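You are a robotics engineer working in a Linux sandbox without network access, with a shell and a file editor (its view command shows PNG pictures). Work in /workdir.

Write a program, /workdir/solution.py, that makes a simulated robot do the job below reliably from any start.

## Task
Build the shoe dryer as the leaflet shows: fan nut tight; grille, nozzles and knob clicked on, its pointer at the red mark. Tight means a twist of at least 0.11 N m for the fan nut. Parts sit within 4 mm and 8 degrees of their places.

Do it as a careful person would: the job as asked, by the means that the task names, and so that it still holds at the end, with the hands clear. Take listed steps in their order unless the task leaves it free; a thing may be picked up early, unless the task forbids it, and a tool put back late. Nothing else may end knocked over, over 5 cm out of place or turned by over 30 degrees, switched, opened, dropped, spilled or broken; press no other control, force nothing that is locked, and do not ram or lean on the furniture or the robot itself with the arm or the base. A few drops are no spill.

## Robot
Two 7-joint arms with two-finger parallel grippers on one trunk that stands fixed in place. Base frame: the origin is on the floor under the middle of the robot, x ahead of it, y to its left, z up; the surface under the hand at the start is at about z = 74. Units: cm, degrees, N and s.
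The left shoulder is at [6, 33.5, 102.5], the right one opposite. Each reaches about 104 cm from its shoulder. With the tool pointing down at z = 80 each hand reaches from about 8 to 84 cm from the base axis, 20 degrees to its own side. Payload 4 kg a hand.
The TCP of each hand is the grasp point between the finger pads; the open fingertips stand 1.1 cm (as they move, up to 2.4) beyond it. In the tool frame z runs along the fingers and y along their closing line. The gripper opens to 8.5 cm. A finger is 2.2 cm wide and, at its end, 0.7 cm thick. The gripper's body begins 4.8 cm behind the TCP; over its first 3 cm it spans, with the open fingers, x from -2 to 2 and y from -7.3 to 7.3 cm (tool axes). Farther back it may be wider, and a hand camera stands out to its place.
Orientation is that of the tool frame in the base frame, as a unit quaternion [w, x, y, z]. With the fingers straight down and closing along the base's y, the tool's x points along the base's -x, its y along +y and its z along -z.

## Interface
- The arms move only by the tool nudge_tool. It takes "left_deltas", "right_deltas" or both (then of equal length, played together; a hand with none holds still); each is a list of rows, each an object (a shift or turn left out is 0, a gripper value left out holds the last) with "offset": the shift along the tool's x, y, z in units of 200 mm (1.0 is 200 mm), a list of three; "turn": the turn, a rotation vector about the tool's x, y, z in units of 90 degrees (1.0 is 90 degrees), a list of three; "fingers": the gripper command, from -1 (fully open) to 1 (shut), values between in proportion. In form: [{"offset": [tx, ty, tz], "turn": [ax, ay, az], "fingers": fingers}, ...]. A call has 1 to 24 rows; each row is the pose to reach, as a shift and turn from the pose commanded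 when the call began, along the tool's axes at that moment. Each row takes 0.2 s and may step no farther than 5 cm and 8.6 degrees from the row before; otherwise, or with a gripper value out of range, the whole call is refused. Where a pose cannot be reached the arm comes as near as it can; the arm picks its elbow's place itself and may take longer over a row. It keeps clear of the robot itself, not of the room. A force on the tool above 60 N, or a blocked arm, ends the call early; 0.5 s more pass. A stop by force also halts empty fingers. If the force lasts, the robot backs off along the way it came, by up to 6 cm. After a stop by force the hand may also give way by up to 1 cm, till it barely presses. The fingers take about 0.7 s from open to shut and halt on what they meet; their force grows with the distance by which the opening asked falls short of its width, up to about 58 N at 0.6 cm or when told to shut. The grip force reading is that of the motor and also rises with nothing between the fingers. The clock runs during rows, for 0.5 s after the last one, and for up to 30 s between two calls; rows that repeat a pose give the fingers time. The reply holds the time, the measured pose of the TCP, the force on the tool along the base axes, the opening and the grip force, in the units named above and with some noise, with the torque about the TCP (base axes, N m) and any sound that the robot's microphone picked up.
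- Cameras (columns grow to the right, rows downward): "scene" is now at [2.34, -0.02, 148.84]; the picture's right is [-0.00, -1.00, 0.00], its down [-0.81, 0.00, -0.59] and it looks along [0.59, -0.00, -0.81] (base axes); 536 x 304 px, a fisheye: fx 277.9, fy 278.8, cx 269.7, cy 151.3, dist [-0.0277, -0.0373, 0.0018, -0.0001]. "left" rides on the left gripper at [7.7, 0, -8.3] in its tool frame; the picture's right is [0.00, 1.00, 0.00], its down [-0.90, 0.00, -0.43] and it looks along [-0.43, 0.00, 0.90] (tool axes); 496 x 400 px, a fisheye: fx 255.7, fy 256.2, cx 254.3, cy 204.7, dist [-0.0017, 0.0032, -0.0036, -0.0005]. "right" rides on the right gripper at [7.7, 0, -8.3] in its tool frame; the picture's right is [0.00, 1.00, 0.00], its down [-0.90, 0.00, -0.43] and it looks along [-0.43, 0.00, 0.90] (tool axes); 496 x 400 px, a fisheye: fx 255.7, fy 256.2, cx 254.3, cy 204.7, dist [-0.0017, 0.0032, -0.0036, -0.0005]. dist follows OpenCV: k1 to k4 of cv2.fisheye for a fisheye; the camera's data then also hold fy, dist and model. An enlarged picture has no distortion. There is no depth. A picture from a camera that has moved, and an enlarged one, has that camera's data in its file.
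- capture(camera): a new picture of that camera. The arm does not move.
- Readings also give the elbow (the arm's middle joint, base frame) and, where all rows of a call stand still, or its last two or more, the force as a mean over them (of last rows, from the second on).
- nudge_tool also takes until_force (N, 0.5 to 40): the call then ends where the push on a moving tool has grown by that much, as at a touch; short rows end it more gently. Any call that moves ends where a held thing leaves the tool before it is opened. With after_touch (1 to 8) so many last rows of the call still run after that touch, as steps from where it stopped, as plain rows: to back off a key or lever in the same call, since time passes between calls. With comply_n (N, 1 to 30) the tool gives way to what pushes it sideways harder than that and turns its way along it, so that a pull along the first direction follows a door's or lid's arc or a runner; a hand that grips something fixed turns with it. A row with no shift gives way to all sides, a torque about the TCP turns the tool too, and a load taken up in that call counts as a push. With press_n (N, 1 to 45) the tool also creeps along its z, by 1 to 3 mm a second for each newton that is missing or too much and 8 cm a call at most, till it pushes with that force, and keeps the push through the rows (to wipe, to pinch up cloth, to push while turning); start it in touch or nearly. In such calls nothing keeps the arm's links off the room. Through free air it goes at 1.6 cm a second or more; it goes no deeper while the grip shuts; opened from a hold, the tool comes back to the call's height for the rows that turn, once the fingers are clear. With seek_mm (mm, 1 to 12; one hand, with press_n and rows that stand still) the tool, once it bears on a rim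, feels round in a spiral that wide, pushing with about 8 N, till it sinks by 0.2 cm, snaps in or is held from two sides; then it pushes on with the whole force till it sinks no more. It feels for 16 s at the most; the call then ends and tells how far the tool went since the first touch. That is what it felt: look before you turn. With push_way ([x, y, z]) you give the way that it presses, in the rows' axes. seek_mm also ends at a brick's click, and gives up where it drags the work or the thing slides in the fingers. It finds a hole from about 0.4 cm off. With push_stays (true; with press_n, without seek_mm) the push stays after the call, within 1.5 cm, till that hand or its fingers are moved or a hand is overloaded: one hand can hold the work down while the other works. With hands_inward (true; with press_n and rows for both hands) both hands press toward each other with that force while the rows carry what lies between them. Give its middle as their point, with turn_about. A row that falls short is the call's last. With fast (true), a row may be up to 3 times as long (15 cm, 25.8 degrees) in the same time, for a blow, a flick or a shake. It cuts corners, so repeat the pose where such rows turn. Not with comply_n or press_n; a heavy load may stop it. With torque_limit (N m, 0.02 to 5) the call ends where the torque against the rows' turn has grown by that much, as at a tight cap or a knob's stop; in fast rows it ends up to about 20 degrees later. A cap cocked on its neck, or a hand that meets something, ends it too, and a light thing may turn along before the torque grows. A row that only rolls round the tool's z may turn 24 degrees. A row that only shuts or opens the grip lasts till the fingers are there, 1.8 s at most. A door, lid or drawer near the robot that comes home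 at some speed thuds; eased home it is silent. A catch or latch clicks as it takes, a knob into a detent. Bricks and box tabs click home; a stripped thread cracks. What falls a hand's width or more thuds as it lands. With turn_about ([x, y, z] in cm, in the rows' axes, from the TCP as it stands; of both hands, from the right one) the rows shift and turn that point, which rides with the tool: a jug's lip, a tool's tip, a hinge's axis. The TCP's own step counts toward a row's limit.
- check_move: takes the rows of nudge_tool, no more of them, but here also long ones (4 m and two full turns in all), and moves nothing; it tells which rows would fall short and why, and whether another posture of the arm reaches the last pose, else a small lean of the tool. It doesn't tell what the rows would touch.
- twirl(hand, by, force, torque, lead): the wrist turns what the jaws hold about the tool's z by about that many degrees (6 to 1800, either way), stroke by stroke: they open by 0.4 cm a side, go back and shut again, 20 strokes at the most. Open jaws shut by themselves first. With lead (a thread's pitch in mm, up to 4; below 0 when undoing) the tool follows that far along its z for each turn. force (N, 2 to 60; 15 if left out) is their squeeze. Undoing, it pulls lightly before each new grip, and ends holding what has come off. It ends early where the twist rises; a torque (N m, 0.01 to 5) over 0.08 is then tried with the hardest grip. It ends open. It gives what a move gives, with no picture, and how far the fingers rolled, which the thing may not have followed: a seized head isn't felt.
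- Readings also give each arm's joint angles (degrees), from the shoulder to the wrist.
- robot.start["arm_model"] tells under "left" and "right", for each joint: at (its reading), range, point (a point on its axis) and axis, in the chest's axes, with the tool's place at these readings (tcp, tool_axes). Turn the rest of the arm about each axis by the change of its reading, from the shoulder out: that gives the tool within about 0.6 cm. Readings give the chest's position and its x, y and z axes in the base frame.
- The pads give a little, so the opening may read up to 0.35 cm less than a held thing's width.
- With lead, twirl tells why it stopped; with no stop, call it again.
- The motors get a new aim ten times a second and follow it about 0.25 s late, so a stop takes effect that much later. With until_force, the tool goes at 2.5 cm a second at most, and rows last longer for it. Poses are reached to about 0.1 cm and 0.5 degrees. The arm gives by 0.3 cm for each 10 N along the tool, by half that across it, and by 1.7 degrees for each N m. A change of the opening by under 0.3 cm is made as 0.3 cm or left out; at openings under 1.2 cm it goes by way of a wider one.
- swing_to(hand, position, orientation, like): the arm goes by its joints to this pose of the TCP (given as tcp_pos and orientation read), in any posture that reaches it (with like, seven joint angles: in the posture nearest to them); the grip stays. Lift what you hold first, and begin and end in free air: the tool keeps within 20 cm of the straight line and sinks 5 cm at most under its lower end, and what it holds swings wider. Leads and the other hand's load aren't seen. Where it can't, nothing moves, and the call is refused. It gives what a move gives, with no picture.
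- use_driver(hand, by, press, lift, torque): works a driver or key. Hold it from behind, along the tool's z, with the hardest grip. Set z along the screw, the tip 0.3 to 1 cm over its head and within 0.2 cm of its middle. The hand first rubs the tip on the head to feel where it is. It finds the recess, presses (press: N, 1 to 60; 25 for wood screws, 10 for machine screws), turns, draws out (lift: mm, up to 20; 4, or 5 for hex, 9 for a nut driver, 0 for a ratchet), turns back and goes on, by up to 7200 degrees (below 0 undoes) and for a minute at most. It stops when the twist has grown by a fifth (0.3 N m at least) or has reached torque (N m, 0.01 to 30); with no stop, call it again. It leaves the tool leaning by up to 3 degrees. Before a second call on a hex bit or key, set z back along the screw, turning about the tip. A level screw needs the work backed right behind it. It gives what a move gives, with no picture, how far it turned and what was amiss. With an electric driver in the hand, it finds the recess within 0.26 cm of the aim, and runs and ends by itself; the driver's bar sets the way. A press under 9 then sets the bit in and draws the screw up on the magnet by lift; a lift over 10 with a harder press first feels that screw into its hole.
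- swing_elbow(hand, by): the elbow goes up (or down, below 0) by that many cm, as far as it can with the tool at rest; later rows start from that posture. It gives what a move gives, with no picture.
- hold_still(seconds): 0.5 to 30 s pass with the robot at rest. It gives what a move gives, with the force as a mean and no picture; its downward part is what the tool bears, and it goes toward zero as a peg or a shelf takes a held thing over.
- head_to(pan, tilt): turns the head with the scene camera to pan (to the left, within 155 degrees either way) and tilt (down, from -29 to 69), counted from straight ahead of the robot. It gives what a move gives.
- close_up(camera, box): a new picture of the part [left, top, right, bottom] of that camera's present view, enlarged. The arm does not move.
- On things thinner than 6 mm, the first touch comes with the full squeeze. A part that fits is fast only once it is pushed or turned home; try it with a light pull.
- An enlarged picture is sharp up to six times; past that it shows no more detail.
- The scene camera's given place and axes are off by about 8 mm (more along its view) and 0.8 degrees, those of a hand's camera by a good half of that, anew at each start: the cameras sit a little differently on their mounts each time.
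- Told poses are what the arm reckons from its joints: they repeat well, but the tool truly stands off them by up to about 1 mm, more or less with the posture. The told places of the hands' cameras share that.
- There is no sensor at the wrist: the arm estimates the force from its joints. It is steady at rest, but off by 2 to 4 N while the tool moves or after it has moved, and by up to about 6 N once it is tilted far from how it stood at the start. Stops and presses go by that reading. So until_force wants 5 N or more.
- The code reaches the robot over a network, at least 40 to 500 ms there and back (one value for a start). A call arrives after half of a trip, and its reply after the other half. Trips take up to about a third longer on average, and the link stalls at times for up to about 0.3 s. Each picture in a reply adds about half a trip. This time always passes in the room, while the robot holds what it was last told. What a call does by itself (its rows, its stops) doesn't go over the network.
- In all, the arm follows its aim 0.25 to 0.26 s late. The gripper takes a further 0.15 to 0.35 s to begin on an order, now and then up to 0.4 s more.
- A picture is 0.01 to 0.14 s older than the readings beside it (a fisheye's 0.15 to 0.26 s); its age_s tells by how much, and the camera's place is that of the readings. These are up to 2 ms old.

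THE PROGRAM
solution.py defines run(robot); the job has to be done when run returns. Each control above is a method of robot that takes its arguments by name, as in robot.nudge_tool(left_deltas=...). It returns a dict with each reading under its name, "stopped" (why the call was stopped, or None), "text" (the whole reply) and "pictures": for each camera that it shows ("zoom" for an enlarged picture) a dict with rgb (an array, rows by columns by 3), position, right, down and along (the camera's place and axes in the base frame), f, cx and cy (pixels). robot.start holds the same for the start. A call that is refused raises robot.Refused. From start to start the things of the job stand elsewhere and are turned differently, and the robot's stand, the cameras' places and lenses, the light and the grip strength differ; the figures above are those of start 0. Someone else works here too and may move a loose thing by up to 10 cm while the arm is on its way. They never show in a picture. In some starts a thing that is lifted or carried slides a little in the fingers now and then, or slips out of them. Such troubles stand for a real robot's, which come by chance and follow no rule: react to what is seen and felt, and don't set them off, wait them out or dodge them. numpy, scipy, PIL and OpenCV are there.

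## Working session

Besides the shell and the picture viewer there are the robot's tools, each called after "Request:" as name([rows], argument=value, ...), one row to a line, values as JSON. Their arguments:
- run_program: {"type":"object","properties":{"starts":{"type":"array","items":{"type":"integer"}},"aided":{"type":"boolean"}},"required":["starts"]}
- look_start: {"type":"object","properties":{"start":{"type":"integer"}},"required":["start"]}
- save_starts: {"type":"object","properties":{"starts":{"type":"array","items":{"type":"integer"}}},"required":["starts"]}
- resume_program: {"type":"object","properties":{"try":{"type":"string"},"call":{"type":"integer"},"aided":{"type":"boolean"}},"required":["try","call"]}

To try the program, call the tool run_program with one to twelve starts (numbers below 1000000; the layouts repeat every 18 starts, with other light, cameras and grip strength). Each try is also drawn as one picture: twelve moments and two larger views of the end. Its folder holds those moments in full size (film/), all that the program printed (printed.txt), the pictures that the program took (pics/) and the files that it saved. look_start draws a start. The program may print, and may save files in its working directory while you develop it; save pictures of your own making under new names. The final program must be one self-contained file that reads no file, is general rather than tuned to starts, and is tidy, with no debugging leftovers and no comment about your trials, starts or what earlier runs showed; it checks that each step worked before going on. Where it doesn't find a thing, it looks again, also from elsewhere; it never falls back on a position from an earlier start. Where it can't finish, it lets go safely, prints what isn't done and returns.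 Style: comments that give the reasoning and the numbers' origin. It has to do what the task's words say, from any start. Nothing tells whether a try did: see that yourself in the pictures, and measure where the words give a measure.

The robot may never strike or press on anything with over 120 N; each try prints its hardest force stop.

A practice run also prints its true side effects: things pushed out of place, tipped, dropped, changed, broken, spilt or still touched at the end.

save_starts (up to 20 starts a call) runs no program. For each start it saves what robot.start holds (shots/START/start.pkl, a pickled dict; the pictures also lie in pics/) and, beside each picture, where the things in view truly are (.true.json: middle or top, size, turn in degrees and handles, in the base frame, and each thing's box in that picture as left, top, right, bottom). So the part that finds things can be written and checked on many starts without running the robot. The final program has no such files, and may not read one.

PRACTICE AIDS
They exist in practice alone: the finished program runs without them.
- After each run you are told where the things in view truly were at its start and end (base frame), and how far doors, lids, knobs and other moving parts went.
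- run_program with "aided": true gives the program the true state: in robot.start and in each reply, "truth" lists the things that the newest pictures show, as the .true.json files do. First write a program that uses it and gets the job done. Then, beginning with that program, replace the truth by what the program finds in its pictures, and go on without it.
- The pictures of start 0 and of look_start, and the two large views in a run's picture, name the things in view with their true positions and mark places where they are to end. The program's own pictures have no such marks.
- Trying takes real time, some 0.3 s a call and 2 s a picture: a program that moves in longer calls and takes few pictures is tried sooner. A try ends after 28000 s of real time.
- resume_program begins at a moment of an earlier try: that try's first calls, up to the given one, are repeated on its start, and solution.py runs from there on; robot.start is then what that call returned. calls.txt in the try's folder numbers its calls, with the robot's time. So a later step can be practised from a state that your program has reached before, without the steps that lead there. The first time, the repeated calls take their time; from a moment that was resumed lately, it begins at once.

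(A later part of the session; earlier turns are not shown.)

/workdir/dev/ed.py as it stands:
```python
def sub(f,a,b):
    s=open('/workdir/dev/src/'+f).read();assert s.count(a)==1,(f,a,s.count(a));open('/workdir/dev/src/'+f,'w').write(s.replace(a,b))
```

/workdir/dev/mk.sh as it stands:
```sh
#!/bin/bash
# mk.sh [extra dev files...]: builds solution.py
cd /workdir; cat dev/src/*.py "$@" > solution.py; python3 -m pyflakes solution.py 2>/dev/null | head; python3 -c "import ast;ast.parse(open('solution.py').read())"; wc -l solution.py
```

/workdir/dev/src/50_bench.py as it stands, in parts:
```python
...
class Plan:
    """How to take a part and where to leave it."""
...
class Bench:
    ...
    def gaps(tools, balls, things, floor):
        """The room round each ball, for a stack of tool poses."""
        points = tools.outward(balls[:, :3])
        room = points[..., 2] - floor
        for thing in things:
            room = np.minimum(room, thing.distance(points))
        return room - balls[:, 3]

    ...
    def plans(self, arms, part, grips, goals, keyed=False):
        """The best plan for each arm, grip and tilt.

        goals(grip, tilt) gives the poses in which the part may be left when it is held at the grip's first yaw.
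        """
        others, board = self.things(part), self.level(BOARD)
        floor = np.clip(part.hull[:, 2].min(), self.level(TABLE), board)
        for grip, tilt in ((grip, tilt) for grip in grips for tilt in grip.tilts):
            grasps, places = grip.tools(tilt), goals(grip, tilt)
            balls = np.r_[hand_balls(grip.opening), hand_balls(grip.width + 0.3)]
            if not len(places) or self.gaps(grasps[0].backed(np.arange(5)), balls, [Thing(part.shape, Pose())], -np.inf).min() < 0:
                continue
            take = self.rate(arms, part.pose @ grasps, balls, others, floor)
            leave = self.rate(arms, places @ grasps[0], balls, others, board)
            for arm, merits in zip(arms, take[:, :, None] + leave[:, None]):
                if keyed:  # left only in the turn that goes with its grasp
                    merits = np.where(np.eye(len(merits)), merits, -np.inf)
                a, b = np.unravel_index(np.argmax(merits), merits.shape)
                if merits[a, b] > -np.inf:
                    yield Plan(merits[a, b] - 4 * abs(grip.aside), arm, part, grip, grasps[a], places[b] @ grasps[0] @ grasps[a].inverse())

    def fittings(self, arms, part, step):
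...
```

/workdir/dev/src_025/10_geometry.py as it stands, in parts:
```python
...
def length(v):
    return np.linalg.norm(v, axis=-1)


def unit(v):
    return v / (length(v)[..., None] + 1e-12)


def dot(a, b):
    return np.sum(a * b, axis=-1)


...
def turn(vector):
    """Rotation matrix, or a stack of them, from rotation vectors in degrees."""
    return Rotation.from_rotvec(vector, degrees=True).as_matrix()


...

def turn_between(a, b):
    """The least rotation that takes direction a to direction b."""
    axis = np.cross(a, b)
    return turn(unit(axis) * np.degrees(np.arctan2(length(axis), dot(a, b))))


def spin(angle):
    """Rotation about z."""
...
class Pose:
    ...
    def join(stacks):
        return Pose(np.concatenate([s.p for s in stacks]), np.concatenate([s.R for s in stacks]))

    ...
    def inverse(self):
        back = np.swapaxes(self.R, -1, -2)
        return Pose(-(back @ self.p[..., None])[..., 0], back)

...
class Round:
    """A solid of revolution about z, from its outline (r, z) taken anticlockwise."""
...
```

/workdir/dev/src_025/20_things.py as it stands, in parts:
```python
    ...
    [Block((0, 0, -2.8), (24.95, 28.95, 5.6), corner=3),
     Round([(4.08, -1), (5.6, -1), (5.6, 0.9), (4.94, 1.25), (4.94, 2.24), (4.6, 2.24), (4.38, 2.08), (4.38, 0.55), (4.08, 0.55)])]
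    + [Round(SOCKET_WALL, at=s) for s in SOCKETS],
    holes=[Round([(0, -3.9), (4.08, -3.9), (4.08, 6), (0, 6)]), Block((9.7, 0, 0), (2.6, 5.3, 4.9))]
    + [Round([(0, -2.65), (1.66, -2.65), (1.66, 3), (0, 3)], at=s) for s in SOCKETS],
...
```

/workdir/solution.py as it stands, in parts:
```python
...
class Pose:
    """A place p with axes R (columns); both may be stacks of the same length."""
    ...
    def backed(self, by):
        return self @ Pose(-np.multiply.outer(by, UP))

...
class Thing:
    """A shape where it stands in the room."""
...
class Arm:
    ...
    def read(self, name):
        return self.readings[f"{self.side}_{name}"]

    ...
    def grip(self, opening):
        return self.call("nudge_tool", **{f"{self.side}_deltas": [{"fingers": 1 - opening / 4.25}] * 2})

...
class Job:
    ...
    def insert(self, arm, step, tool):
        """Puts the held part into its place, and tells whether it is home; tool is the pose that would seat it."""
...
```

```bash
cd /workdir; python3 - <<'EOF'
import ast,re
src=open('solution.py').read()
tree=ast.parse(src)
names=set()
for n in ast.walk(tree):
    if isinstance(n,(ast.FunctionDef,ast.ClassDef)): names.add(n.name)
    if isinstance(n,ast.Name) and isinstance(n.ctx,ast.Store): names.add(n.id)
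    if isinstance(n,ast.Attribute) and isinstance(n.ctx,ast.Store): names.add(n.attr)
    if isinstance(n,ast.arg): names.add(n.arg)
    if isinstance(n,ast.alias): names.add(n.asname or n.name)
for k in sorted(names):
    if len(re.findall(r'\b'+re.escape(k)+r'\b',src))<2: print('once:',k)
EOF
df -h /workdir | tail -1; du -sh runs; free -m
```

```text
once: __getitem__
once: __len__
once: __matmul__
once: turn_between
/dev/vda        252G  2.3G   79G   3% /
876M	runs
               total        used        free      shared  buff/cache   available
Mem:            3984         357        3625          13         228        3627
Swap:              0           0           0
```

```bash
cd /workdir; grep -ln turn_between dev/*.py; cat > /tmp/e2.py <<'EOF'
import sys
sys.path.insert(0,'dev')
from ed import sub
sub('10_geometry.py', '''def turn_between(a, b):
    """The least rotation that takes direction a to direction b."""
    axis = np.cross(a, b)
    return turn(unit(axis) * np.degrees(np.arctan2(length(axis), dot(a, b))))


''', '')
sub('20_things.py', '''     Round([(4.08, -1), (5.6, -1), (5.6, 0.9), (4.94, 1.25), (4.94, 2.24), (4.6, 2.24), (4.38, 2.08), (4.38, 0.55), (4.08, 0.55)])]
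''', '''     Round([(4.08, -1), (5.6, -1), (5.6, 0.9), (4.94, 1.25), (4.94, 2.24), (4.6, 2.24),
            (4.38, 2.08), (4.38, 0.55), (4.08, 0.55)])]
''')
sub('50_bench.py', '''                    yield Plan(merits[a, b] - 4 * abs(grip.aside), arm, part, grip, grasps[a], places[b] @ grasps[0] @ grasps[a].inverse())
''', '''                    goal = places[b] @ grasps[0] @ grasps[a].inverse()
                    yield Plan(merits[a, b] - 4 * abs(grip.aside), arm, part, grip, grasps[a], goal)
''')
EOF
python3 /tmp/e2.py; dev/mk.sh; awk 'length>130{print FILENAME": "FNR": "length}' solution.py; timeout 500 python3 dev/t_plan.py 3 13 | tail -8; md5sum solution.py; python3 -c "print([(s,s%18) for s in range(2000,2012)])"
```

```text
1753 solution.py
solution.py: 1239: 131
3 5s fan :r10(18,8)m-2 fan :r0(-9,7)m-3 filt:l10(-1,5)m1 gril:r10(34,8)m1 knob:r0(-91,-14)m-0 cart:l10(89,-27)m1 stra:r19(6,-18)m-2 stra:l0(-8,2)m-1 stra:l0(-17,6)m-1 stra:l0(18,-3)m-1 long:l19(-0,-1)m1 long:l10(3,2)m2 shor:l0(-6,6)m3 shor:l0(-64,-3)m3 blue:l19(105,-1)m-0 blue:l10(-80,2)m1 oran:l0(4,6)m2 oran:l0(3,12)m2
13 5s fan :r0(14,5)m-1 fan :r0(-37,5)m-2 filt:l0(5,-5)m1 gril:r0(5,5)m2 knob:r0(21,-33)m-1 cart:l0(55,-30)m2 stra:r10(-2,5)m-1 stra:l0(-7,-6)m-2 stra:l0(-22,-5)m-2 stra:r10(-5,-11)m-2 long:l10(0,7)m2 long:l0(-3,-6)m3 shor:l0(-70,-5)m3 RIGHT shor:l75(13,147)m-6 shor:l0(-7,0)m3 blue:r10(7,4)m1 blue:l0(-67,-6)m2 oran:l0(3,-5)m2 oran:l0(-3,0)m2
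bb35f455b1cd8e4e773ccef3e6c43457  solution.py
[(2000, 2), (2001, 3), (2002, 4), (2003, 5), (2004, 6), (2005, 7), (2006, 8), (2007, 9), (2008, 10), (2009, 11), (2010, 12), (2011, 13)]
```

```bash
cd /workdir; sed -n 1232,1242p solution.py; cat > /tmp/e3.py <<'EOF'
import sys
sys.path.insert(0,'dev')
from ed import sub
sub('50_bench.py', '''            if not len(places) or self.gaps(grasps[0].backed(np.arange(5)), balls, [Thing(part.shape, Pose())], -np.inf).min() < 0:
                continue
''', '''            on_part = self.gaps(grasps[0].backed(np.arange(5)), balls, [Thing(part.shape, Pose())], -np.inf).min() < 0
            if on_part or not len(places):
                continue
''')
EOF
python3 /tmp/e3.py; dev/mk.sh; awk 'length>130{print FILENAME": "FNR": "length}' solution.py; timeout 500 python3 dev/t_plan.py 3 | tail -1 | cut -c1-150; md5sum solution.py; cp solution.py dev/final_a.py
```

```text
        goals(grip, tilt) gives the poses in which the part may be left when it is held at the grip's first yaw.
        """
        others, board = self.things(part), self.level(BOARD)
        floor = np.clip(part.hull[:, 2].min(), self.level(TABLE), board)
        for grip, tilt in ((grip, tilt) for grip in grips for tilt in grip.tilts):
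            grasps, places = grip.tools(tilt), goals(grip, tilt)
            balls = np.r_[hand_balls(grip.opening), hand_balls(grip.width + 0.3)]
            if not len(places) or self.gaps(grasps[0].backed(np.arange(5)), balls, [Thing(part.shape, Pose())], -np.inf).min() < 0:
                continue
            take = self.rate(arms, part.pose @ grasps, balls, others, floor)
            leave = self.rate(arms, places @ grasps[0], balls, others, board)
1754 solution.py
3 4s fan :r10(18,8)m-2 fan :r0(-9,7)m-3 filt:l10(-1,5)m1 gril:r10(34,8)m1 knob:r0(-91,-14)m-0 cart:l10(89,-27)m1 stra:r19(6,-18)m-2 stra:l0(-8,2)m-1 s
87cb90dae44da42197a0ea867795412c  solution.py
```

Request:
run_program(starts=[2000,2001,2002,2003,2004,2005,2006,2007,2008,2009], aided=false)

```text
start 2000: the program ran to its end; ended at 974 s after 455 calls; force stops 0; side effects: none; picture: runs/026_start2000/film.png
truly, at the start (base frame, cm): fan wheel middle [55.9, -19.5, 76.3], turned 153.0 degrees; dust filter middle [44.5, -21.0, 75.9], turned -90.0 degrees; scent cartridge middle [27.1, -16.9, 77.4], turned 139.0 degrees; lint strainer middle [37.5, 24.0, 75.6], turned -90.0 degrees; long air pipe middle [57.5, 45.0, 81.9], turned -90.0 degrees; lint strainer middle [37.5, 31.0, 75.6], turned -90.0 degrees; long air pipe middle [57.5, 31.0, 81.9], turned -90.0 degrees; lint strainer middle [37.5, 38.0, 75.6], turned -90.0 degrees; short air pipe middle [57.5, 24.0, 79.4], turned -90.0 degrees; lint strainer middle [37.5, 45.0, 75.6], turned -90.0 degrees; short air pipe middle [57.5, 38.0, 79.4], turned -90.0 degrees; fan nut middle [37.7, -32.1, 75.5], turned 24.0 degrees; fan grille middle [55.5, -34.5, 76.7], turned -90.0 degrees; timer knob middle [33.2, -39.8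, 75.9], turned 26.0 degrees; blue shoe nozzle middle [47.0, 24.0, 78.0], turned -90.0 degrees; blue shoe nozzle middle [47.0, 39.0, 78.0], turned -90.0 degrees
truly, at the end (base frame, cm): fan wheel middle [49.1, 3.0, 78.2], turned 114.0 degrees; dust filter middle [49.1, 3.0, 82.1], turned -64.0 degrees; scent cartridge middle [58.8, 2.9, 80.4], turned -90.0 degrees; lint strainer middle [57.6, -7.8, 78.6], turned -120.0 degrees; long air pipe middle [57.5, -7.8, 86.4], turned -150.0 degrees; lint strainer middle [40.5, 13.9, 78.6], turned -105.0 degrees; long air pipe middle [57.5, 13.8, 86.4], turned -105.0 degrees; lint strainer middle [40.7, -7.8, 78.6], turned -165.0 degrees; short air pipe middle [40.5, 13.9, 83.9], turned 180.0 degrees; lint strainer middle [57.5, 13.8, 78.6], turned -135.0 degrees; short air pipe middle [40.5, -7.7, 83.9], turned -135.0 degrees; fan nut middle [49.1, 3.0, 80.3], turned 57.0 degrees; fan grille middle [49.1, 3.0, 83.6], turned -45.0 degrees; timer knob middle [39.3, 3.0, 81.5], turned -89.0 degrees; blue shoe nozzle middle [57.5, -7.8, 95.0], turned -120.0 degrees; blue shoe nozzle middle [57.5, 13.8, 95.0], turned 179.0 degrees
Trouble: the fingers did not get the fan wheel.
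The shoe dryer is built.

start 2001: the program ran to its end; ended at 1079 s after 449 calls; force stops 0; side effects: none; picture: runs/026_start2001/film.png
truly, at the start (base frame, cm): fan wheel middle [68.7, -15.5, 76.3], turned -179.0 degrees; dust filter middle [54.5, -16.0, 75.9], turned -90.0 degrees; scent cartridge middle [42.2, -13.0, 77.4], turned 142.0 degrees; lint strainer middle [47.5, 29.0, 75.6], turned -90.0 degrees; long air pipe middle [67.5, 50.0, 81.9], turned -90.0 degrees; lint strainer middle [47.5, 36.0, 75.6], turned -90.0 degrees; long air pipe middle [67.5, 36.0, 81.9], turned -90.0 degrees; lint strainer middle [47.5, 43.0, 75.6], turned -90.0 degrees; short air pipe middle [67.5, 29.0, 79.4], turned -90.0 degrees; lint strainer middle [47.5, 50.0, 75.6], turned -90.0 degrees; short air pipe middle [67.5, 43.0, 79.4], turned -90.0 degrees; fan nut middle [57.2, -25.7, 75.5], turned -116.0 degrees; fan grille middle [65.5, -29.5, 76.7], turned -90.0 degrees; timer knob middle [48.7, -33.0, 75.9], turned 151.0 degrees; blue shoe nozzle middle [57.0, 29.0, 78.0], turned -90.0 degrees; blue shoe nozzle middle [57.0, 44.0, 78.0], turned -90.0 degrees
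truly, at the end (base frame, cm): fan wheel middle [59.1, 8.1, 78.2], turned -160.0 degrees; dust filter middle [59.2, 8.0, 82.0], turned -69.0 degrees; scent cartridge middle [68.8, 8.0, 80.4], turned -90.0 degrees; lint strainer middle [67.6, -2.8, 78.6], turned -135.0 degrees; long air pipe middle [67.6, -2.7, 86.4], turned -135.0 degrees; lint strainer middle [50.7, 18.8, 78.6], turned -90.0 degrees; long air pipe middle [67.5, 18.9, 86.4], turned -105.0 degrees; lint strainer middle [50.6, -2.7, 78.6], turned -164.0 degrees; short air pipe middle [50.6, 18.8, 83.9], turned -165.0 degrees; lint strainer middle [67.6, 18.9, 78.6], turned -135.0 degrees; short air pipe middle [50.6, -2.7, 83.9], turned -150.0 degrees; fan nut middle [59.1, 8.0, 80.3], turned -76.0 degrees; fan grille middle [59.1, 8.0, 83.6], turned -90.0 degrees; timer knob middle [49.3, 8.0, 81.5], turned -87.0 degrees; blue shoe nozzle middle [67.6, -2.6, 95.1], turned -45.0 degrees; blue shoe nozzle middle [67.5, 18.9, 95.0], turned -180.0 degrees
The shoe dryer is built.

start 2002: the program ran to its end; ended at 889 s after 421 calls; force stops 0; side effects: none; picture: runs/026_start2002/film.png
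truly, at the start (base frame, cm): fan wheel middle [66.5, -25.5, 76.3], turned -90.0 degrees; dust filter middle [54.5, -26.0, 75.9], turned -90.0 degrees; scent cartridge middle [41.7, -28.0, 77.4], turned 66.0 degrees; lint strainer middle [47.5, 19.0, 75.6], turned -90.0 degrees; long air pipe middle [67.5, 40.0, 81.9], turned -90.0 degrees; lint strainer middle [47.5, 26.0, 75.6], turned -90.0 degrees; long air pipe middle [67.5, 26.0, 81.9], turned -90.0 degrees; lint strainer middle [47.5, 33.0, 75.6], turned -90.0 degrees; short air pipe middle [67.5, 19.0, 79.4], turned -90.0 degrees; lint strainer middle [47.4, 41.3, 75.6], turned -45.0 degrees; short air pipe middle [67.5, 33.0, 79.4], turned -90.0 degrees; fan nut middle [43.1, -36.6, 75.5], turned -138.0 degrees; fan grille middle [64.1, -42.8, 76.7], turned 10.0 degrees; timer knob middle [48.5, -40.8, 75.9], turned 106.0 degrees; blue shoe nozzle middle [57.0, 19.0, 78.0], turned -90.0 degrees; blue shoe nozzle middle [57.0, 34.0, 78.0], turned -90.0 degrees
truly, at the end (base frame, cm): fan wheel middle [59.1, -2.0, 78.2], turned -81.0 degrees; dust filter middle [59.2, -1.9, 82.1], turned -63.0 degrees; scent cartridge middle [68.8, -2.1, 80.4], turned 90.0 degrees; lint strainer middle [67.5, -12.8, 78.6], turned -134.0 degrees; long air pipe middle [67.6, -12.8, 86.4], turned -165.0 degrees; lint strainer middle [50.7, -12.7, 78.6], turned -120.0 degrees; long air pipe middle [67.5, 8.9, 86.4], turned -90.0 degrees; lint strainer middle [67.6, 8.9, 78.6], turned 0.0 degrees; short air pipe middle [50.6, 8.9, 83.9], turned -165.0 degrees; lint strainer middle [50.6, 8.8, 78.6], turned -106.0 degrees; short air pipe middle [50.6, -12.7, 83.9], turned -135.0 degrees; fan nut middle [59.1, -2.0, 80.3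], turned -70.0 degrees; fan grille middle [59.1, -2.0, 83.6], turned 54.0 degrees; timer knob middle [49.3, -2.0, 81.5], turned -91.0 degrees; blue shoe nozzle middle [67.5, -12.8, 95.1], turned -135.0 degrees; blue shoe nozzle middle [67.6, 8.9, 95.0], turned 180.0 degrees
The shoe dryer is built.

start 2003: the program ran to its end; ended at 928 s after 449 calls; force stops 0; side effects: none; picture: runs/026_start2003/film.png
truly, at the start (base frame, cm): fan wheel middle [56.5, -20.5, 76.3], turned -90.0 degrees; dust filter middle [43.0, -20.4, 75.9], turned -180.0 degrees; scent cartridge middle [32.1, -17.5, 77.4], turned 36.0 degrees; lint strainer middle [31.4, 46.1, 75.6], turned 157.0 degrees; long air pipe middle [60.2, 46.6, 81.9], turned -51.0 degrees; lint strainer middle [37.5, 31.0, 75.6], turned -90.0 degrees; long air pipe middle [57.5, 31.0, 81.9], turned -90.0 degrees; lint strainer middle [37.5, 38.0, 75.6], turned -90.0 degrees; short air pipe middle [57.5, 24.0, 79.4], turned -90.0 degrees; lint strainer middle [37.5, 45.0, 75.6], turned -90.0 degrees; short air pipe middle [57.5, 38.0, 79.4], turned -90.0 degrees; fan nut middle [46.5, -29.3, 75.5], turned 164.0 degrees; fan grille middle [55.5, -34.5, 76.7], turned -90.0 degrees; timer knob middle [38.5, -38.1, 75.9], turned -25.0 degrees; blue shoe nozzle middle [47.0, 24.0, 78.0], turned -90.0 degrees; blue shoe nozzle middle [47.0, 39.0, 78.0], turned -90.0 degrees
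truly, at the end (base frame, cm): fan wheel middle [49.0, 3.0, 78.2], turned -64.0 degrees; dust filter middle [49.2, 3.0, 82.1], turned -162.0 degrees; scent cartridge middle [58.8, 3.0, 80.4], turned 90.0 degrees; lint strainer middle [40.7, 13.8, 78.6], turned 100.0 degrees; long air pipe middle [57.6, -7.8, 86.4], turned -112.0 degrees; lint strainer middle [57.6, -7.7, 78.6], turned -136.0 degrees; long air pipe middle [57.6, 13.8, 86.4], turned -101.0 degrees; lint strainer middle [40.6, -7.8, 78.6], turned -120.0 degrees; short air pipe middle [40.6, 13.9, 83.9], turned -165.0 degrees; lint strainer middle [57.6, 13.8, 78.6], turned -135.0 degrees; short air pipe middle [40.6, -7.7, 83.9], turned -135.0 degrees; fan nut middle [49.1, 3.0, 80.3], turned 126.0 degrees; fan grille middle [49.1, 3.0, 83.6], turned -45.0 degrees; timer knob middle [39.3, 3.0, 81.5], turned -85.0 degrees; blue shoe nozzle middle [57.6, -7.8, 95.0], turned -120.0 degrees; blue shoe nozzle middle [57.6, 13.8, 95.0], turned 180.0 degrees
The shoe dryer is built.

start 2004: the program ran to its end; ended at 925 s after 421 calls; force stops 0; side effects: none; picture: runs/026_start2004/film.png
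truly, at the start (base frame, cm): fan wheel middle [57.6, -23.4, 76.3], turned -173.0 degrees; dust filter middle [44.5, -26.0, 75.9], turned -90.0 degrees; scent cartridge middle [32.0, -38.1, 77.4], turned 8.0 degrees; lint strainer middle [37.5, 19.0, 75.6], turned -90.0 degrees; long air pipe middle [57.5, 40.0, 81.9], turned -90.0 degrees; lint strainer middle [37.5, 26.0, 75.6], turned -90.0 degrees; long air pipe middle [57.5, 26.0, 81.9], turned -90.0 degrees; lint strainer middle [37.5, 33.0, 75.6], turned -90.0 degrees; short air pipe middle [57.5, 19.0, 79.4], turned -90.0 degrees; lint strainer middle [37.5, 40.0, 75.6], turned -90.0 degrees; short air pipe middle [57.5, 33.0, 79.4], turned -90.0 degrees; fan nut middle [28.1, -31.2, 75.5], turned 131.0 degrees; fan grille middle [53.3, -38.2, 76.7], turned 13.0 degrees; timer knob middle [36.2, -46.6, 75.9], turned 76.0 degrees; blue shoe nozzle middle [47.0, 19.0, 78.0], turned -90.0 degrees; blue shoe nozzle middle [47.0, 34.0, 78.0], turned -90.0 degrees
truly, at the end (base frame, cm): fan wheel middle [49.0, -2.0, 78.2], turned -173.0 degrees; dust filter middle [49.1, -2.0, 82.1], turned -72.0 degrees; scent cartridge middle [58.8, -1.9, 80.4], turned 90.0 degrees; lint strainer middle [57.6, -12.8, 78.6], turned -134.0 degrees; long air pipe middle [57.5, 8.8, 86.4], turned -135.0 degrees; lint strainer middle [57.6, 8.8, 78.6], turned -90.0 degrees; long air pipe middle [57.6, -12.8, 86.4], turned -165.0 degrees; lint strainer middle [40.7, 8.8, 78.6], turned -105.0 degrees; short air pipe middle [40.5, 8.8, 83.9], turned -165.0 degrees; lint strainer middle [40.6, -12.7, 78.6], turned 179.0 degrees; short air pipe middle [40.5, -12.7, 83.9], turned -150.0 degrees; fan nut middle [49.1, -2.0,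 80.3], turned 164.0 degrees; fan grille middle [49.1, -2.0, 83.6], turned 43.0 degrees; timer knob middle [39.3, -2.0, 81.5], turned -90.0 degrees; blue shoe nozzle middle [57.6, -12.8, 95.0], turned -135.0 degrees; blue shoe nozzle middle [57.5, 8.8, 95.0], turned 165.0 degrees
The shoe dryer is built.

start 2005: the program ran to its end; ended at 1132 s after 503 calls; force stops 0; side effects: none; picture: runs/026_start2005/film.png
truly, at the start (base frame, cm): fan wheel middle [58.2, -35.8, 76.3], turned -34.0 degrees; dust filter middle [34.1, -44.4, 75.9], turned -78.0 degrees; scent cartridge middle [33.3, -32.1, 77.4], turned 82.0 degrees; lint strainer middle [42.5, 9.0, 75.6], turned -90.0 degrees; long air pipe middle [62.5, 30.0, 81.9], turned -90.0 degrees; lint strainer middle [42.5, 16.0, 75.6], turned -90.0 degrees; long air pipe middle [62.5, 16.0, 81.9], turned -90.0 degrees; lint strainer middle [42.5, 23.0, 75.6], turned -90.0 degrees; short air pipe middle [62.5, 9.0, 79.4], turned -90.0 degrees; lint strainer middle [42.5, 30.0, 75.6], turned -90.0 degrees; short air pipe middle [62.5, 23.0, 79.4], turned -90.0 degrees; fan nut middle [47.0, -33.7, 75.5], turned -144.0 degrees; fan grille middle [60.5, -49.5, 76.7], turned -90.0 degrees; timer knob middle [42.9, -51.9, 75.9], turned 39.0 degrees; blue shoe nozzle middle [52.0, 9.0, 78.0], turned -90.0 degrees; blue shoe nozzle middle [52.0, 24.0, 78.0], turned -90.0 degrees
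truly, at the end (base frame, cm): fan wheel middle [54.1, -12.0, 78.2], turned -1.0 degrees; dust filter middle [54.2, -12.0, 82.1], turned -33.0 degrees; scent cartridge middle [63.8, -11.9, 80.4], turned 90.0 degrees; lint strainer middle [45.6, -22.8, 78.6], turned -135.0 degrees; long air pipe middle [62.6, -1.2, 86.4], turned -120.0 degrees; lint strainer middle [62.6, -22.7, 78.6], turned -120.0 degrees; long air pipe middle [62.6, -22.8, 86.4], turned -120.0 degrees; lint strainer middle [62.6, -1.2, 78.6], turned -105.0 degrees; short air pipe middle [45.6, -1.1, 83.9], turned -90.0 degrees; lint strainer middle [45.5, -1.1, 78.6], turned -150.0 degrees; short air pipe middle [45.6, -22.8, 83.9], turned -136.0 degrees; fan nut middle [54.1, -12.0, 80.3], turned -71.0 degrees; fan grille middle [54.1, -12.0, 83.6], turned -45.0 degrees; timer knob middle [44.3, -12.0, 81.5], turned -89.0 degrees; blue shoe nozzle middle [62.6, -22.8, 95.0], turned -150.0 degrees; blue shoe nozzle middle [62.6, -1.2, 95.0], turned -30.0 degrees
Trouble: a part slipped out of the fingers.
Trouble: the orange nozzle is not as it was seen.
The shoe dryer is built.

start 2006: the program ran to its end; ended at 1315 s after 608 calls; force stops 0; side effects: none; picture: runs/026_start2006/film.png
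truly, at the start (base frame, cm): fan wheel middle [61.5, -30.5, 76.3], turned -90.0 degrees; dust filter middle [34.8, -42.7, 75.9], turned 50.0 degrees; scent cartridge middle [46.1, -36.7, 77.4], turned 54.0 degrees; lint strainer middle [42.5, 14.0, 75.6], turned -90.0 degrees; long air pipe middle [65.9, 35.2, 81.9], turned 43.0 degrees; lint strainer middle [42.5, 21.0, 75.6], turned -90.0 degrees; long air pipe middle [62.5, 21.0, 81.9], turned -90.0 degrees; lint strainer middle [42.5, 28.0, 75.6], turned -90.0 degrees; short air pipe middle [62.5, 14.0, 79.4], turned -90.0 degrees; lint strainer middle [42.5, 35.0, 75.6], turned -90.0 degrees; short air pipe middle [62.5, 28.0, 79.4], turned -90.0 degrees; fan nut middle [50.9, -30.1, 75.5], turned 170.0 degrees; fan grille middle [60.5, -44.5, 76.7], turned -90.0 degrees; timer knob middle [49.5, -45.7, 75.9], turned -83.0 degrees; blue shoe nozzle middle [52.0, 14.0, 78.0], turned -90.0 degrees; blue shoe nozzle middle [52.0, 29.0, 78.0], turned -90.0 degrees
truly, at the end (base frame, cm): fan wheel middle [54.1, -7.0, 78.2], turned -80.0 degrees; dust filter middle [54.1, -7.0, 82.0], turned 90.0 degrees; scent cartridge middle [63.8, -6.9, 80.4], turned 90.0 degrees; lint strainer middle [62.7, -17.7, 78.6], turned -134.0 degrees; long air pipe middle [62.6, -17.8, 86.4], turned -57.0 degrees; lint strainer middle [62.6, 3.8, 78.6], turned -104.0 degrees; long air pipe middle [62.6, 3.9, 86.4], turned -105.0 degrees; lint strainer middle [45.6, -17.7, 78.6], turned -39.0 degrees; short air pipe middle [45.6, 3.9, 83.9], turned -86.0 degrees; lint strainer middle [45.6, 3.8, 78.6], turned -120.0 degrees; short air pipe middle [45.6, -17.7, 83.9], turned -135.0 degrees; fan nut middle [54.1, -7.0, 80.3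], turned 177.0 degrees; fan grille middle [54.1, -7.0, 83.6], turned -44.0 degrees; timer knob middle [44.3, -7.0, 81.5], turned -87.0 degrees; blue shoe nozzle middle [62.5, -17.8, 95.0], turned -150.0 degrees; blue shoe nozzle middle [62.6, 3.9, 95.0], turned -30.0 degrees
Trouble: a part slipped out of the fingers.
Trouble: a part slipped out of the fingers.
The shoe dryer is built.

start 2007: the program ran to its end; ended at 967 s after 457 calls; force stops 0; side effects: none; picture: runs/026_start2007/film.png
truly, at the start (base frame, cm): fan wheel middle [32.1, -37.9, 76.3], turned -24.0 degrees; dust filter middle [38.5, -51.7, 75.9], turned -145.0 degrees; scent cartridge middle [56.4, -36.8, 77.4], turned 53.0 degrees; lint strainer middle [42.5, 9.0, 75.6], turned -90.0 degrees; long air pipe middle [63.2, 32.6, 82.0], turned -3.0 degrees; lint strainer middle [42.5, 16.0, 75.6], turned -90.0 degrees; long air pipe middle [62.5, 16.0, 81.9], turned -90.0 degrees; lint strainer middle [42.5, 23.0, 75.6], turned -90.0 degrees; short air pipe middle [62.5, 9.0, 79.4], turned -90.0 degrees; lint strainer middle [44.0, 31.6, 75.6], turned -177.0 degrees; short air pipe middle [62.5, 23.0, 79.4], turned -90.0 degrees; fan nut middle [50.6, -55.3, 75.5], turned 171.0 degrees; fan grille middle [60.5, -49.5, 76.7], turned -90.0 degrees; timer knob middle [45.9, -40.4, 75.9], turned 178.0 degrees; blue shoe nozzle middle [52.0, 9.0, 78.0], turned -90.0 degrees; blue shoe nozzle middle [52.0, 24.0, 78.0], turned -90.0 degrees
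truly, at the end (base frame, cm): fan wheel middle [54.2, -11.9, 78.2], turned 20.0 degrees; dust filter middle [54.1, -12.0, 82.0], turned -89.0 degrees; scent cartridge middle [63.8, -11.9, 80.4], turned 90.0 degrees; lint strainer middle [45.7, -22.8, 78.6], turned -134.0 degrees; long air pipe middle [62.5, -1.2, 86.4], turned -31.0 degrees; lint strainer middle [62.6, -22.7, 78.6], turned -119.0 degrees; long air pipe middle [62.5, -22.8, 86.4], turned -120.0 degrees; lint strainer middle [62.6, -1.2, 78.6], turned -104.0 degrees; short air pipe middle [45.5, -1.2, 83.9], turned -90.0 degrees; lint strainer middle [45.7, -1.2, 78.6], turned 142.0 degrees; short air pipe middle [45.6, -22.8, 83.9], turned -135.0 degrees; fan nut middle [54.1, -12.0, 80.3], turned -134.0 degrees; fan grille middle [54.1, -12.0, 83.6], turned -45.0 degrees; timer knob middle [44.3, -12.0, 81.5], turned -90.0 degrees; blue shoe nozzle middle [62.6, -22.9, 95.0], turned -150.0 degrees; blue shoe nozzle middle [62.5, -1.2, 95.0], turned -30.0 degrees
Trouble: the fingers did not get the grille.
The shoe dryer is built.

start 2008: the program ran to its end; ended at 1015 s after 429 calls; force stops 0; side effects: none; picture: runs/026_start2008/film.png
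truly, at the start (base frame, cm): fan wheel middle [61.5, -30.5, 76.3], turned -90.0 degrees; dust filter middle [38.5, -45.0, 75.9], turned -47.0 degrees; scent cartridge middle [51.3, -25.7, 77.4], turned 169.0 degrees; lint strainer middle [42.5, 14.0, 75.6], turned -90.0 degrees; long air pipe middle [67.7, 37.1, 81.9], turned 81.0 degrees; lint strainer middle [42.5, 21.0, 75.6], turned -90.0 degrees; long air pipe middle [62.5, 21.0, 81.9], turned -90.0 degrees; lint strainer middle [42.5, 28.0, 75.6], turned -90.0 degrees; short air pipe middle [62.5, 14.0, 79.4], turned -90.0 degrees; lint strainer middle [43.3, 37.2, 75.6], turned -64.0 degrees; short air pipe middle [62.5, 28.0, 79.4], turned -90.0 degrees; fan nut middle [32.5, -35.9, 75.5], turned 135.0 degrees; fan grille middle [60.5, -44.5, 76.7], turned -90.0 degrees; timer knob middle [54.2, -31.0, 75.9], turned 72.0 degrees; blue shoe nozzle middle [52.0, 14.0, 78.0], turned -90.0 degrees; blue shoe nozzle middle [52.0, 29.0, 78.0], turned -90.0 degrees
truly, at the end (base frame, cm): fan wheel middle [54.1, -7.0, 78.2], turned -60.0 degrees; dust filter middle [54.2, -6.9, 82.0], turned -2.0 degrees; scent cartridge middle [63.8, -6.9, 80.4], turned 91.0 degrees; lint strainer middle [62.7, -17.7, 78.6], turned -135.0 degrees; long air pipe middle [62.6, -17.8, 86.4], turned -7.0 degrees; lint strainer middle [62.6, 3.8, 78.6], turned -105.0 degrees; long air pipe middle [62.6, 3.9, 86.4], turned -104.0 degrees; lint strainer middle [45.7, -17.8, 78.6], turned -60.0 degrees; short air pipe middle [45.6, 3.9, 83.9], turned -75.0 degrees; lint strainer middle [45.7, 3.9, 78.6], turned -104.0 degrees; short air pipe middle [45.7, -17.8, 83.9], turned -135.0 degrees; fan nut middle [54.2, -7.0, 80.3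], turned 171.0 degrees; fan grille middle [54.2, -7.0, 83.6], turned -45.0 degrees; timer knob middle [44.4, -7.0, 81.5], turned -91.0 degrees; blue shoe nozzle middle [62.6, -17.8, 95.0], turned -150.0 degrees; blue shoe nozzle middle [62.6, 3.9, 95.0], turned -30.0 degrees
The shoe dryer is built.

start 2009: the program ran to its end; ended at 1314 s after 546 calls; force stops 0; side effects: none; picture: runs/026_start2009/film.png
truly, at the start (base frame, cm): fan wheel middle [57.2, -29.2, 76.3], turned -115.0 degrees; dust filter middle [42.7, -47.3, 75.9], turned -95.0 degrees; scent cartridge middle [46.0, -40.0, 77.4], turned 1.0 degrees; lint strainer middle [47.5, 14.0, 75.6], turned -90.0 degrees; long air pipe middle [67.5, 35.0, 81.9], turned -90.0 degrees; lint strainer middle [47.5, 21.0, 75.6], turned -90.0 degrees; long air pipe middle [67.5, 21.0, 81.9], turned -90.0 degrees; lint strainer middle [47.5, 28.0, 75.6], turned -90.0 degrees; short air pipe middle [67.5, 14.0, 79.4], turned -90.0 degrees; lint strainer middle [47.5, 35.0, 75.6], turned -90.0 degrees; short air pipe middle [67.5, 28.0, 79.4], turned -90.0 degrees; fan nut middle [42.7, -33.0, 75.5], turned -168.0 degrees; fan grille middle [66.6, -41.8, 76.7], turned -172.0 degrees; timer knob middle [52.8, -39.3, 75.9], turned 133.0 degrees; blue shoe nozzle middle [57.0, 14.0, 78.0], turned -90.0 degrees; blue shoe nozzle middle [57.0, 29.0, 78.0], turned -90.0 degrees
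truly, at the end (base frame, cm): fan wheel middle [59.1, -7.0, 78.2], turned -83.0 degrees; dust filter middle [59.2, -6.9, 82.1], turned -40.0 degrees; scent cartridge middle [68.8, -6.9, 80.4], turned -90.0 degrees; lint strainer middle [67.7, 3.8, 78.6], turned -2.0 degrees; long air pipe middle [67.6, 3.8, 86.4], turned -121.0 degrees; lint strainer middle [67.6, -17.8, 78.6], turned -119.0 degrees; long air pipe middle [67.6, -17.7, 86.4], turned -150.0 degrees; lint strainer middle [50.6, -17.7, 78.6], turned -15.0 degrees; short air pipe middle [50.6, 3.9, 83.9], turned -90.0 degrees; lint strainer middle [50.7, 3.8, 78.6], turned -120.0 degrees; short air pipe middle [50.6, -17.7, 83.9], turned -135.0 degrees; fan nut middle [59.1, -7.0, 80.3], turned -96.0 degrees; fan grille middle [59.1, -7.0, 83.6], turned -128.0 degrees; timer knob middle [49.3, -7.0, 81.5], turned -90.0 degrees; blue shoe nozzle middle [67.6, -17.7, 95.0], turned -136.0 degrees; blue shoe nozzle middle [67.6, 3.8, 95.0], turned -45.0 degrees
Trouble: the nut does not come tight.
Trouble: the fingers did not get the filter.
The shoe dryer is built.
```

```bash
cd /workdir; ls runs/026_start2009 runs/026_start2009/film; python3 -c "
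from PIL import Image
import glob
for f in sorted(glob.glob('runs/026_start2009/film/*'))[-3:]+['runs/026_start2009/film.png']: print(f, Image.open(f).size)"; grep -n "twirl" runs/026_start2009/calls.txt | cut -c1-220; echo; head -5 runs/026_start2009/calls.txt | cut -c1-200; for s in 0 1 2 3 4 5 6 7 8; do echo $s $(grep -c twirl runs/026_start200$s/calls.txt); done
```

```text
runs/026_start2009:
calls.txt
film
film.png
pics
printed.txt
solution.py

runs/026_start2009/film:
00_0s.png
01_34s.png
02_72s.png
03_98s.png
04_153s.png
05_196s.png
06_384s.png
07_537s.png
08_666s.png
09_823s.png
10_1072s.png
11_1314s.png
runs/026_start2009/film/09_823s.png (640, 400)
runs/026_start2009/film/10_1072s.png (640, 400)
runs/026_start2009/film/11_1314s.png (640, 400)
runs/026_start2009/film.png (1280, 1000)
83:83 209.9 s twirl
93:93 291.1 s twirl
94:94 352.0 s twirl
95:95 383.7 s twirl
96:96 386.1 s twirl
97:97 388.4 s twirl
129:129 477.9 s twirl

1 1.9 s nudge_tool
2 10.6 s swing_to
3 12.8 s nudge_tool
4 20.5 s swing_to
5 22.1 s head_to
0 4
1 4
2 4
3 4
4 4
5 4
6 4
7 4
8 4
```

View /workdir/runs/026_start2009/film.png

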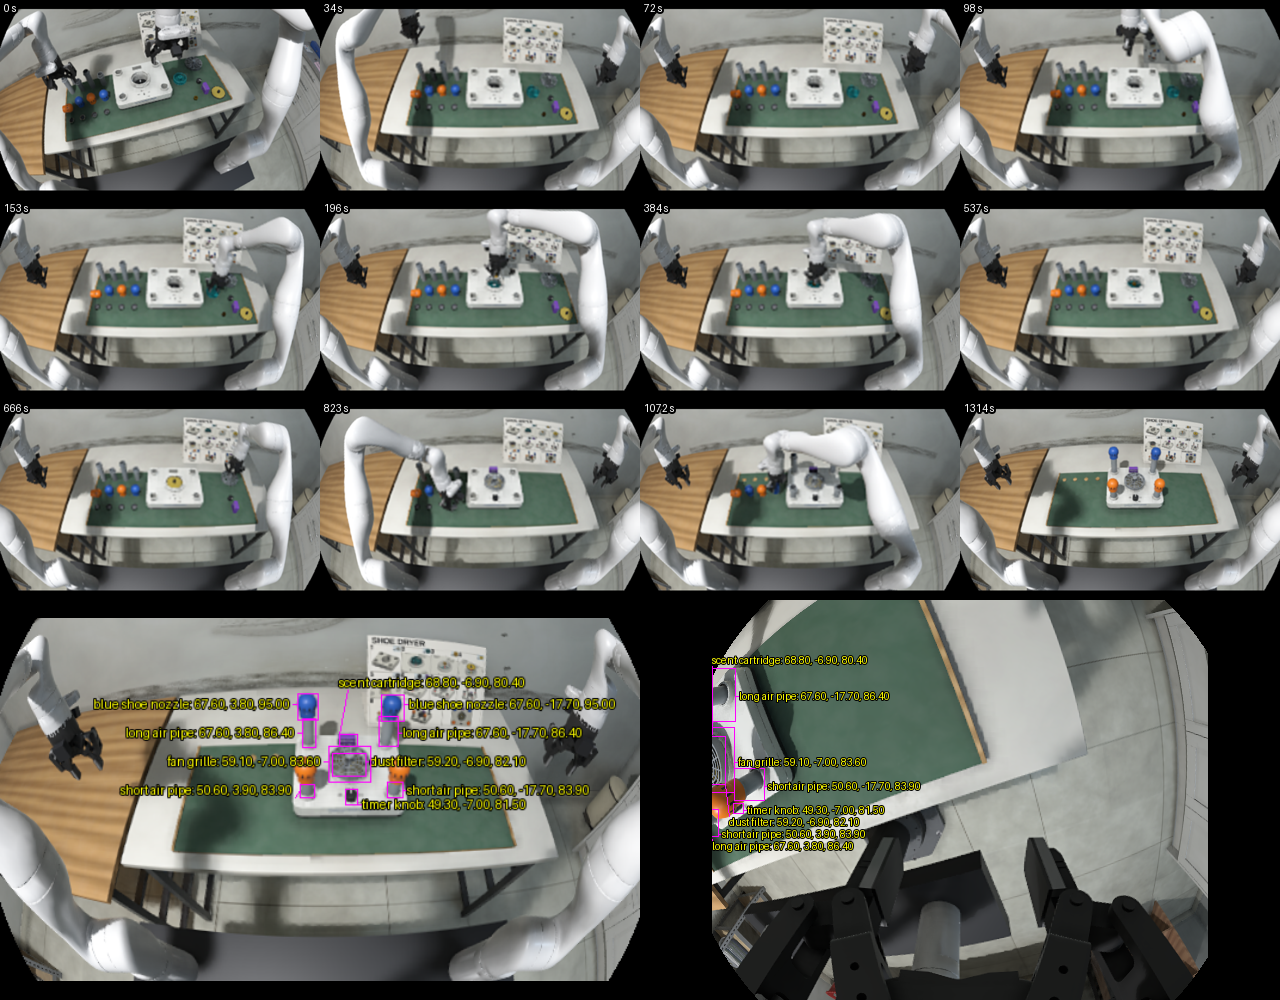

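```bash
cd /workdir; cat > solution.py <<'EOF'
def run(robot):
    def show(tag, r):
        print(tag, '|', ' / '.join(l for l in r['text'].split('\n') if not l.startswith(('left_', 'chest', 'head', 'right_elbow', 'right_orient'))))
    show('before', robot.start)
    for k in range(3):
        show(k, robot.twirl(hand='right', by=1800, force=30, torque=0.15, lead=1.25))
EOF
sed -n 78,100p runs/026_start2009/calls.txt; sed -n 118,136p runs/026_start2009/calls.txt; for s in 0 1 2 3 4 5 6 7 8; do echo $s $(grep twirl runs/026_start200$s/calls.txt | awk '{printf "%s:%s ",$1,$2}'); done
```

```text
78 191.2 s nudge_tool
79 196.0 s nudge_tool
80 196.4 s close_up
81 199.2 s nudge_tool
82 201.2 s nudge_tool
83 209.9 s twirl
84 211.1 s nudge_tool
85 213.4 s nudge_tool
86 213.8 s close_up
87 215.3 s nudge_tool
88 218.9 s nudge_tool
89 219.3 s close_up
90 220.6 s nudge_tool
91 225.0 s nudge_tool
92 226.9 s nudge_tool
93 291.1 s twirl
94 352.0 s twirl
95 383.7 s twirl
96 386.1 s twirl
97 388.4 s twirl
98 390.2 s nudge_tool
99 392.5 s nudge_tool
100 396.4 s hold_still
118 427.8 s close_up
119 430.4 s nudge_tool
120 430.8 s close_up
121 437.3 s nudge_tool
122 437.6 s close_up
123 439.7 s nudge_tool
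124 441.2 s nudge_tool
125 441.5 s close_up
126 442.8 s nudge_tool
127 447.3 s nudge_tool
128 449.0 s nudge_tool
129 477.9 s twirl
130 479.1 s nudge_tool
131 481.4 s nudge_tool
132 481.7 s close_up
133 483.6 s nudge_tool
134 485.5 s nudge_tool
135 488.1 s nudge_tool
136 490.4 s nudge_tool
0 106:219.5 116:298.3 117:357.6 118:409.2
1 75:194.9 85:273.6 86:333.6 87:387.7
2 74:165.1 84:241.6 85:301.7 86:355.2
3 76:161.5 86:239.8 87:300.1 88:353.9
4 78:177.5 88:257.1 89:317.1 90:367.9
5 93:230.4 103:309.2 104:382.5 105:421.3
6 83:196.4 93:275.0 94:334.1 95:386.6
7 75:168.1 85:247.2 86:307.1 87:359.2
8 77:188.6 87:269.8 88:329.4 89:381.6
```

Request:
resume_program(try="026_start2009", call=94)

```text
start 2009: the program ran to its end; ended at 441 s after 3 calls; force stops 0; side effects: none; picture: runs/027_start2009/film.png
truly, at the start (base frame, cm): fan wheel middle [57.2, -29.2, 76.3], turned -115.0 degrees; dust filter middle [42.7, -47.3, 75.9], turned -95.0 degrees; scent cartridge middle [46.0, -40.0, 77.4], turned 1.0 degrees; lint strainer middle [47.5, 14.0, 75.6], turned -90.0 degrees; long air pipe middle [67.5, 35.0, 81.9], turned -90.0 degrees; lint strainer middle [47.5, 21.0, 75.6], turned -90.0 degrees; long air pipe middle [67.5, 21.0, 81.9], turned -90.0 degrees; lint strainer middle [47.5, 28.0, 75.6], turned -90.0 degrees; short air pipe middle [67.5, 14.0, 79.4], turned -90.0 degrees; lint strainer middle [47.5, 35.0, 75.6], turned -90.0 degrees; short air pipe middle [67.5, 28.0, 79.4], turned -90.0 degrees; fan nut middle [42.7, -33.0, 75.5], turned -168.0 degrees; fan grille middle [66.6, -41.8, 76.7], turned -172.0 degrees; timer knob middle [52.8, -39.3, 75.9], turned 133.0 degrees; blue shoe nozzle middle [57.0, 14.0, 78.0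], turned -90.0 degrees; blue shoe nozzle middle [57.0, 29.0, 78.0], turned -90.0 degrees
truly, at the end (base frame, cm): fan wheel middle [59.0, -7.0, 78.2], turned -83.0 degrees; dust filter middle [42.7, -47.3, 75.9], turned -95.0 degrees; scent cartridge middle [46.0, -40.0, 77.4], turned 1.0 degrees; lint strainer middle [47.5, 14.0, 75.6], turned -90.0 degrees; long air pipe middle [67.5, 35.0, 81.9], turned -90.0 degrees; lint strainer middle [47.5, 21.0, 75.6], turned -90.0 degrees; long air pipe middle [67.5, 21.0, 81.9], turned -90.0 degrees; lint strainer middle [47.5, 28.0, 75.6], turned -90.0 degrees; short air pipe middle [67.5, 14.0, 79.4], turned -90.0 degrees; lint strainer middle [47.5, 35.0, 75.6], turned -90.0 degrees; short air pipe middle [67.5, 28.0, 79.4], turned -90.0 degrees; fan nut middle [59.0, -7.0, 80.3], turned -105.0 degrees; fan grille middle [66.6, -41.8, 76.7], turned -172.0 degrees; timer knob middle [52.8, -39.3, 75.9], turned 133.0 degrees; blue shoe nozzle middle [57.0, 14.0, 78.0], turned -90.0 degrees; blue shoe nozzle middle [57.0, 29.0, 78.0], turned -90.0 degrees
before | clock: 352.0 / right_tcp_pos: [59.05, -7.03, 83.09] / right_contact_force: [-0.4, -2.5, -2.6] / right_mean force: [-0.29, -2.46, -2.55] / right_moment: [0.26, -0.24, 0.05] / right_grip_width: 3.33 / right_grasp_force: 0.0 / right_joint angles: [43.6, 53.6, 37.8, 70.9, -33.2, 66.9, -164.5] / fingers rolled: 720.0 / strokes: 5
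0 | clock: 416.0 / right_tcp_pos: [59.05, -7.02, 82.91] / right_contact_force: [1.8, -2.4, 0.0] / right_mean force: [1.85, -2.4, 0.02] / right_moment: [0.32, 0.12, 0.07] / right_grip_width: 3.39 / right_grasp_force: 0.1 / right_joint angles: [25.4, 50.3, -1.0, 69.3, 0.7, 61.5, -21.8] / fingers rolled: 425.0 / strokes: 5 / stopped: the twist at the wrist rose to the torque asked for
1 | clock: 428.3 / right_tcp_pos: [59.04, -7.02, 82.92] / right_contact_force: [1.8, -2.1, 0.4] / right_mean force: [1.82, -2.23, 0.43] / right_moment: [0.31, 0.13, 0.04] / right_grip_width: 3.39 / right_grasp_force: 0.0 / right_joint angles: [25.7, 50.3, -0.3, 69.3, -0.1, 61.6, -24.3] / fingers rolled: 1.0 / strokes: 2 / stopped: the twist at the wrist rose to the torque asked for
2 | clock: 440.7 / right_tcp_pos: [59.03, -7.02, 82.92] / right_contact_force: [-0.1, -1.8, -1.7] / right_mean force: [-0.09, -1.72, -1.73] / right_moment: [0.23, -0.17, 0.13] / right_grip_width: 3.39 / right_grasp_force: 0.0 / right_joint angles: [26.0, 50.2, 0.4, 69.4, -0.8, 61.6, -26.9] / fingers rolled: 1.0 / strokes: 2 / stopped: the twist at the wrist rose to the torque asked for
```

```bash
cd /workdir; cat > solution.py <<'EOF'
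def run(robot):
    def show(tag, r):
        print(tag, '|', ' / '.join(l for l in r['text'].split('\n') if not l.startswith(('left_', 'chest', 'head', 'right_elbow', 'right_orient'))))
    show('before', robot.start)
    show('next', robot.twirl(hand='right', by=1800, force=30, torque=0.15, lead=1.25))
EOF
```

```text
(no output)
```

Request:
resume_program(try="026_start2009", call=95)

```text
start 2009: the program ran to its end; ended at 386 s after 1 calls; force stops 0; side effects: none; picture: runs/028_start2009/film.png
truly, at the start (base frame, cm): fan wheel middle [57.2, -29.2, 76.3], turned -115.0 degrees; dust filter middle [42.7, -47.3, 75.9], turned -95.0 degrees; scent cartridge middle [46.0, -40.0, 77.4], turned 1.0 degrees; lint strainer middle [47.5, 14.0, 75.6], turned -90.0 degrees; long air pipe middle [67.5, 35.0, 81.9], turned -90.0 degrees; lint strainer middle [47.5, 21.0, 75.6], turned -90.0 degrees; long air pipe middle [67.5, 21.0, 81.9], turned -90.0 degrees; lint strainer middle [47.5, 28.0, 75.6], turned -90.0 degrees; short air pipe middle [67.5, 14.0, 79.4], turned -90.0 degrees; lint strainer middle [47.5, 35.0, 75.6], turned -90.0 degrees; short air pipe middle [67.5, 28.0, 79.4], turned -90.0 degrees; fan nut middle [42.7, -33.0, 75.5], turned -168.0 degrees; fan grille middle [66.6, -41.8, 76.7], turned -172.0 degrees; timer knob middle [52.8, -39.3, 75.9], turned 133.0 degrees; blue shoe nozzle middle [57.0, 14.0, 78.0], turned -90.0 degrees; blue shoe nozzle middle [57.0, 29.0, 78.0], turned -90.0 degrees
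truly, at the end (base frame, cm): fan wheel middle [59.0, -7.0, 78.2], turned -83.0 degrees; dust filter middle [42.7, -47.3, 75.9], turned -95.0 degrees; scent cartridge middle [46.0, -40.0, 77.4], turned 1.0 degrees; lint strainer middle [47.5, 14.0, 75.6], turned -90.0 degrees; long air pipe middle [67.5, 35.0, 81.9], turned -90.0 degrees; lint strainer middle [47.5, 21.0, 75.6], turned -90.0 degrees; long air pipe middle [67.5, 21.0, 81.9], turned -90.0 degrees; lint strainer middle [47.5, 28.0, 75.6], turned -90.0 degrees; short air pipe middle [67.5, 14.0, 79.4], turned -90.0 degrees; lint strainer middle [47.5, 35.0, 75.6], turned -90.0 degrees; short air pipe middle [67.5, 28.0, 79.4], turned -90.0 degrees; fan nut middle [59.0, -7.0, 80.4], turned 154.0 degrees; fan grille middle [66.6, -41.8, 76.7], turned -172.0 degrees; timer knob middle [52.8, -39.3, 75.9], turned 133.0 degrees; blue shoe nozzle middle [57.0, 14.0, 78.0], turned -90.0 degrees; blue shoe nozzle middle [57.0, 29.0, 78.0], turned -90.0 degrees
before | clock: 383.7 / right_tcp_pos: [59.36, -7.12, 83.57] / right_contact_force: [0.7, -1.7, -1.6] / right_mean force: [-0.75, -1.96, 2.79] / right_moment: [0.19, -0.08, 0.07] / right_grip_width: 0.0 / right_grasp_force: 47.4 / right_joint angles: [22.7, 49.8, -5.3, 69.5, 3.8, 61.2, -8.6] / fingers rolled: 180.0 / strokes: 2 / stopped: the grip shut on nothing
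next | clock: 386.1 / right_tcp_pos: [59.35, -7.11, 83.6] / right_contact_force: [0.8, -1.7, -1.4] / right_mean force: [0.73, -1.68, -1.38] / right_moment: [0.18, -0.05, 0.06] / right_grip_width: 0.0 / right_grasp_force: 47.2 / right_joint angles: [22.7, 49.7, -5.3, 69.5, 3.8, 61.2, -8.6] / fingers rolled: 0.0 / strokes: 0 / stopped: the jaws are shut, and hold nothing
```

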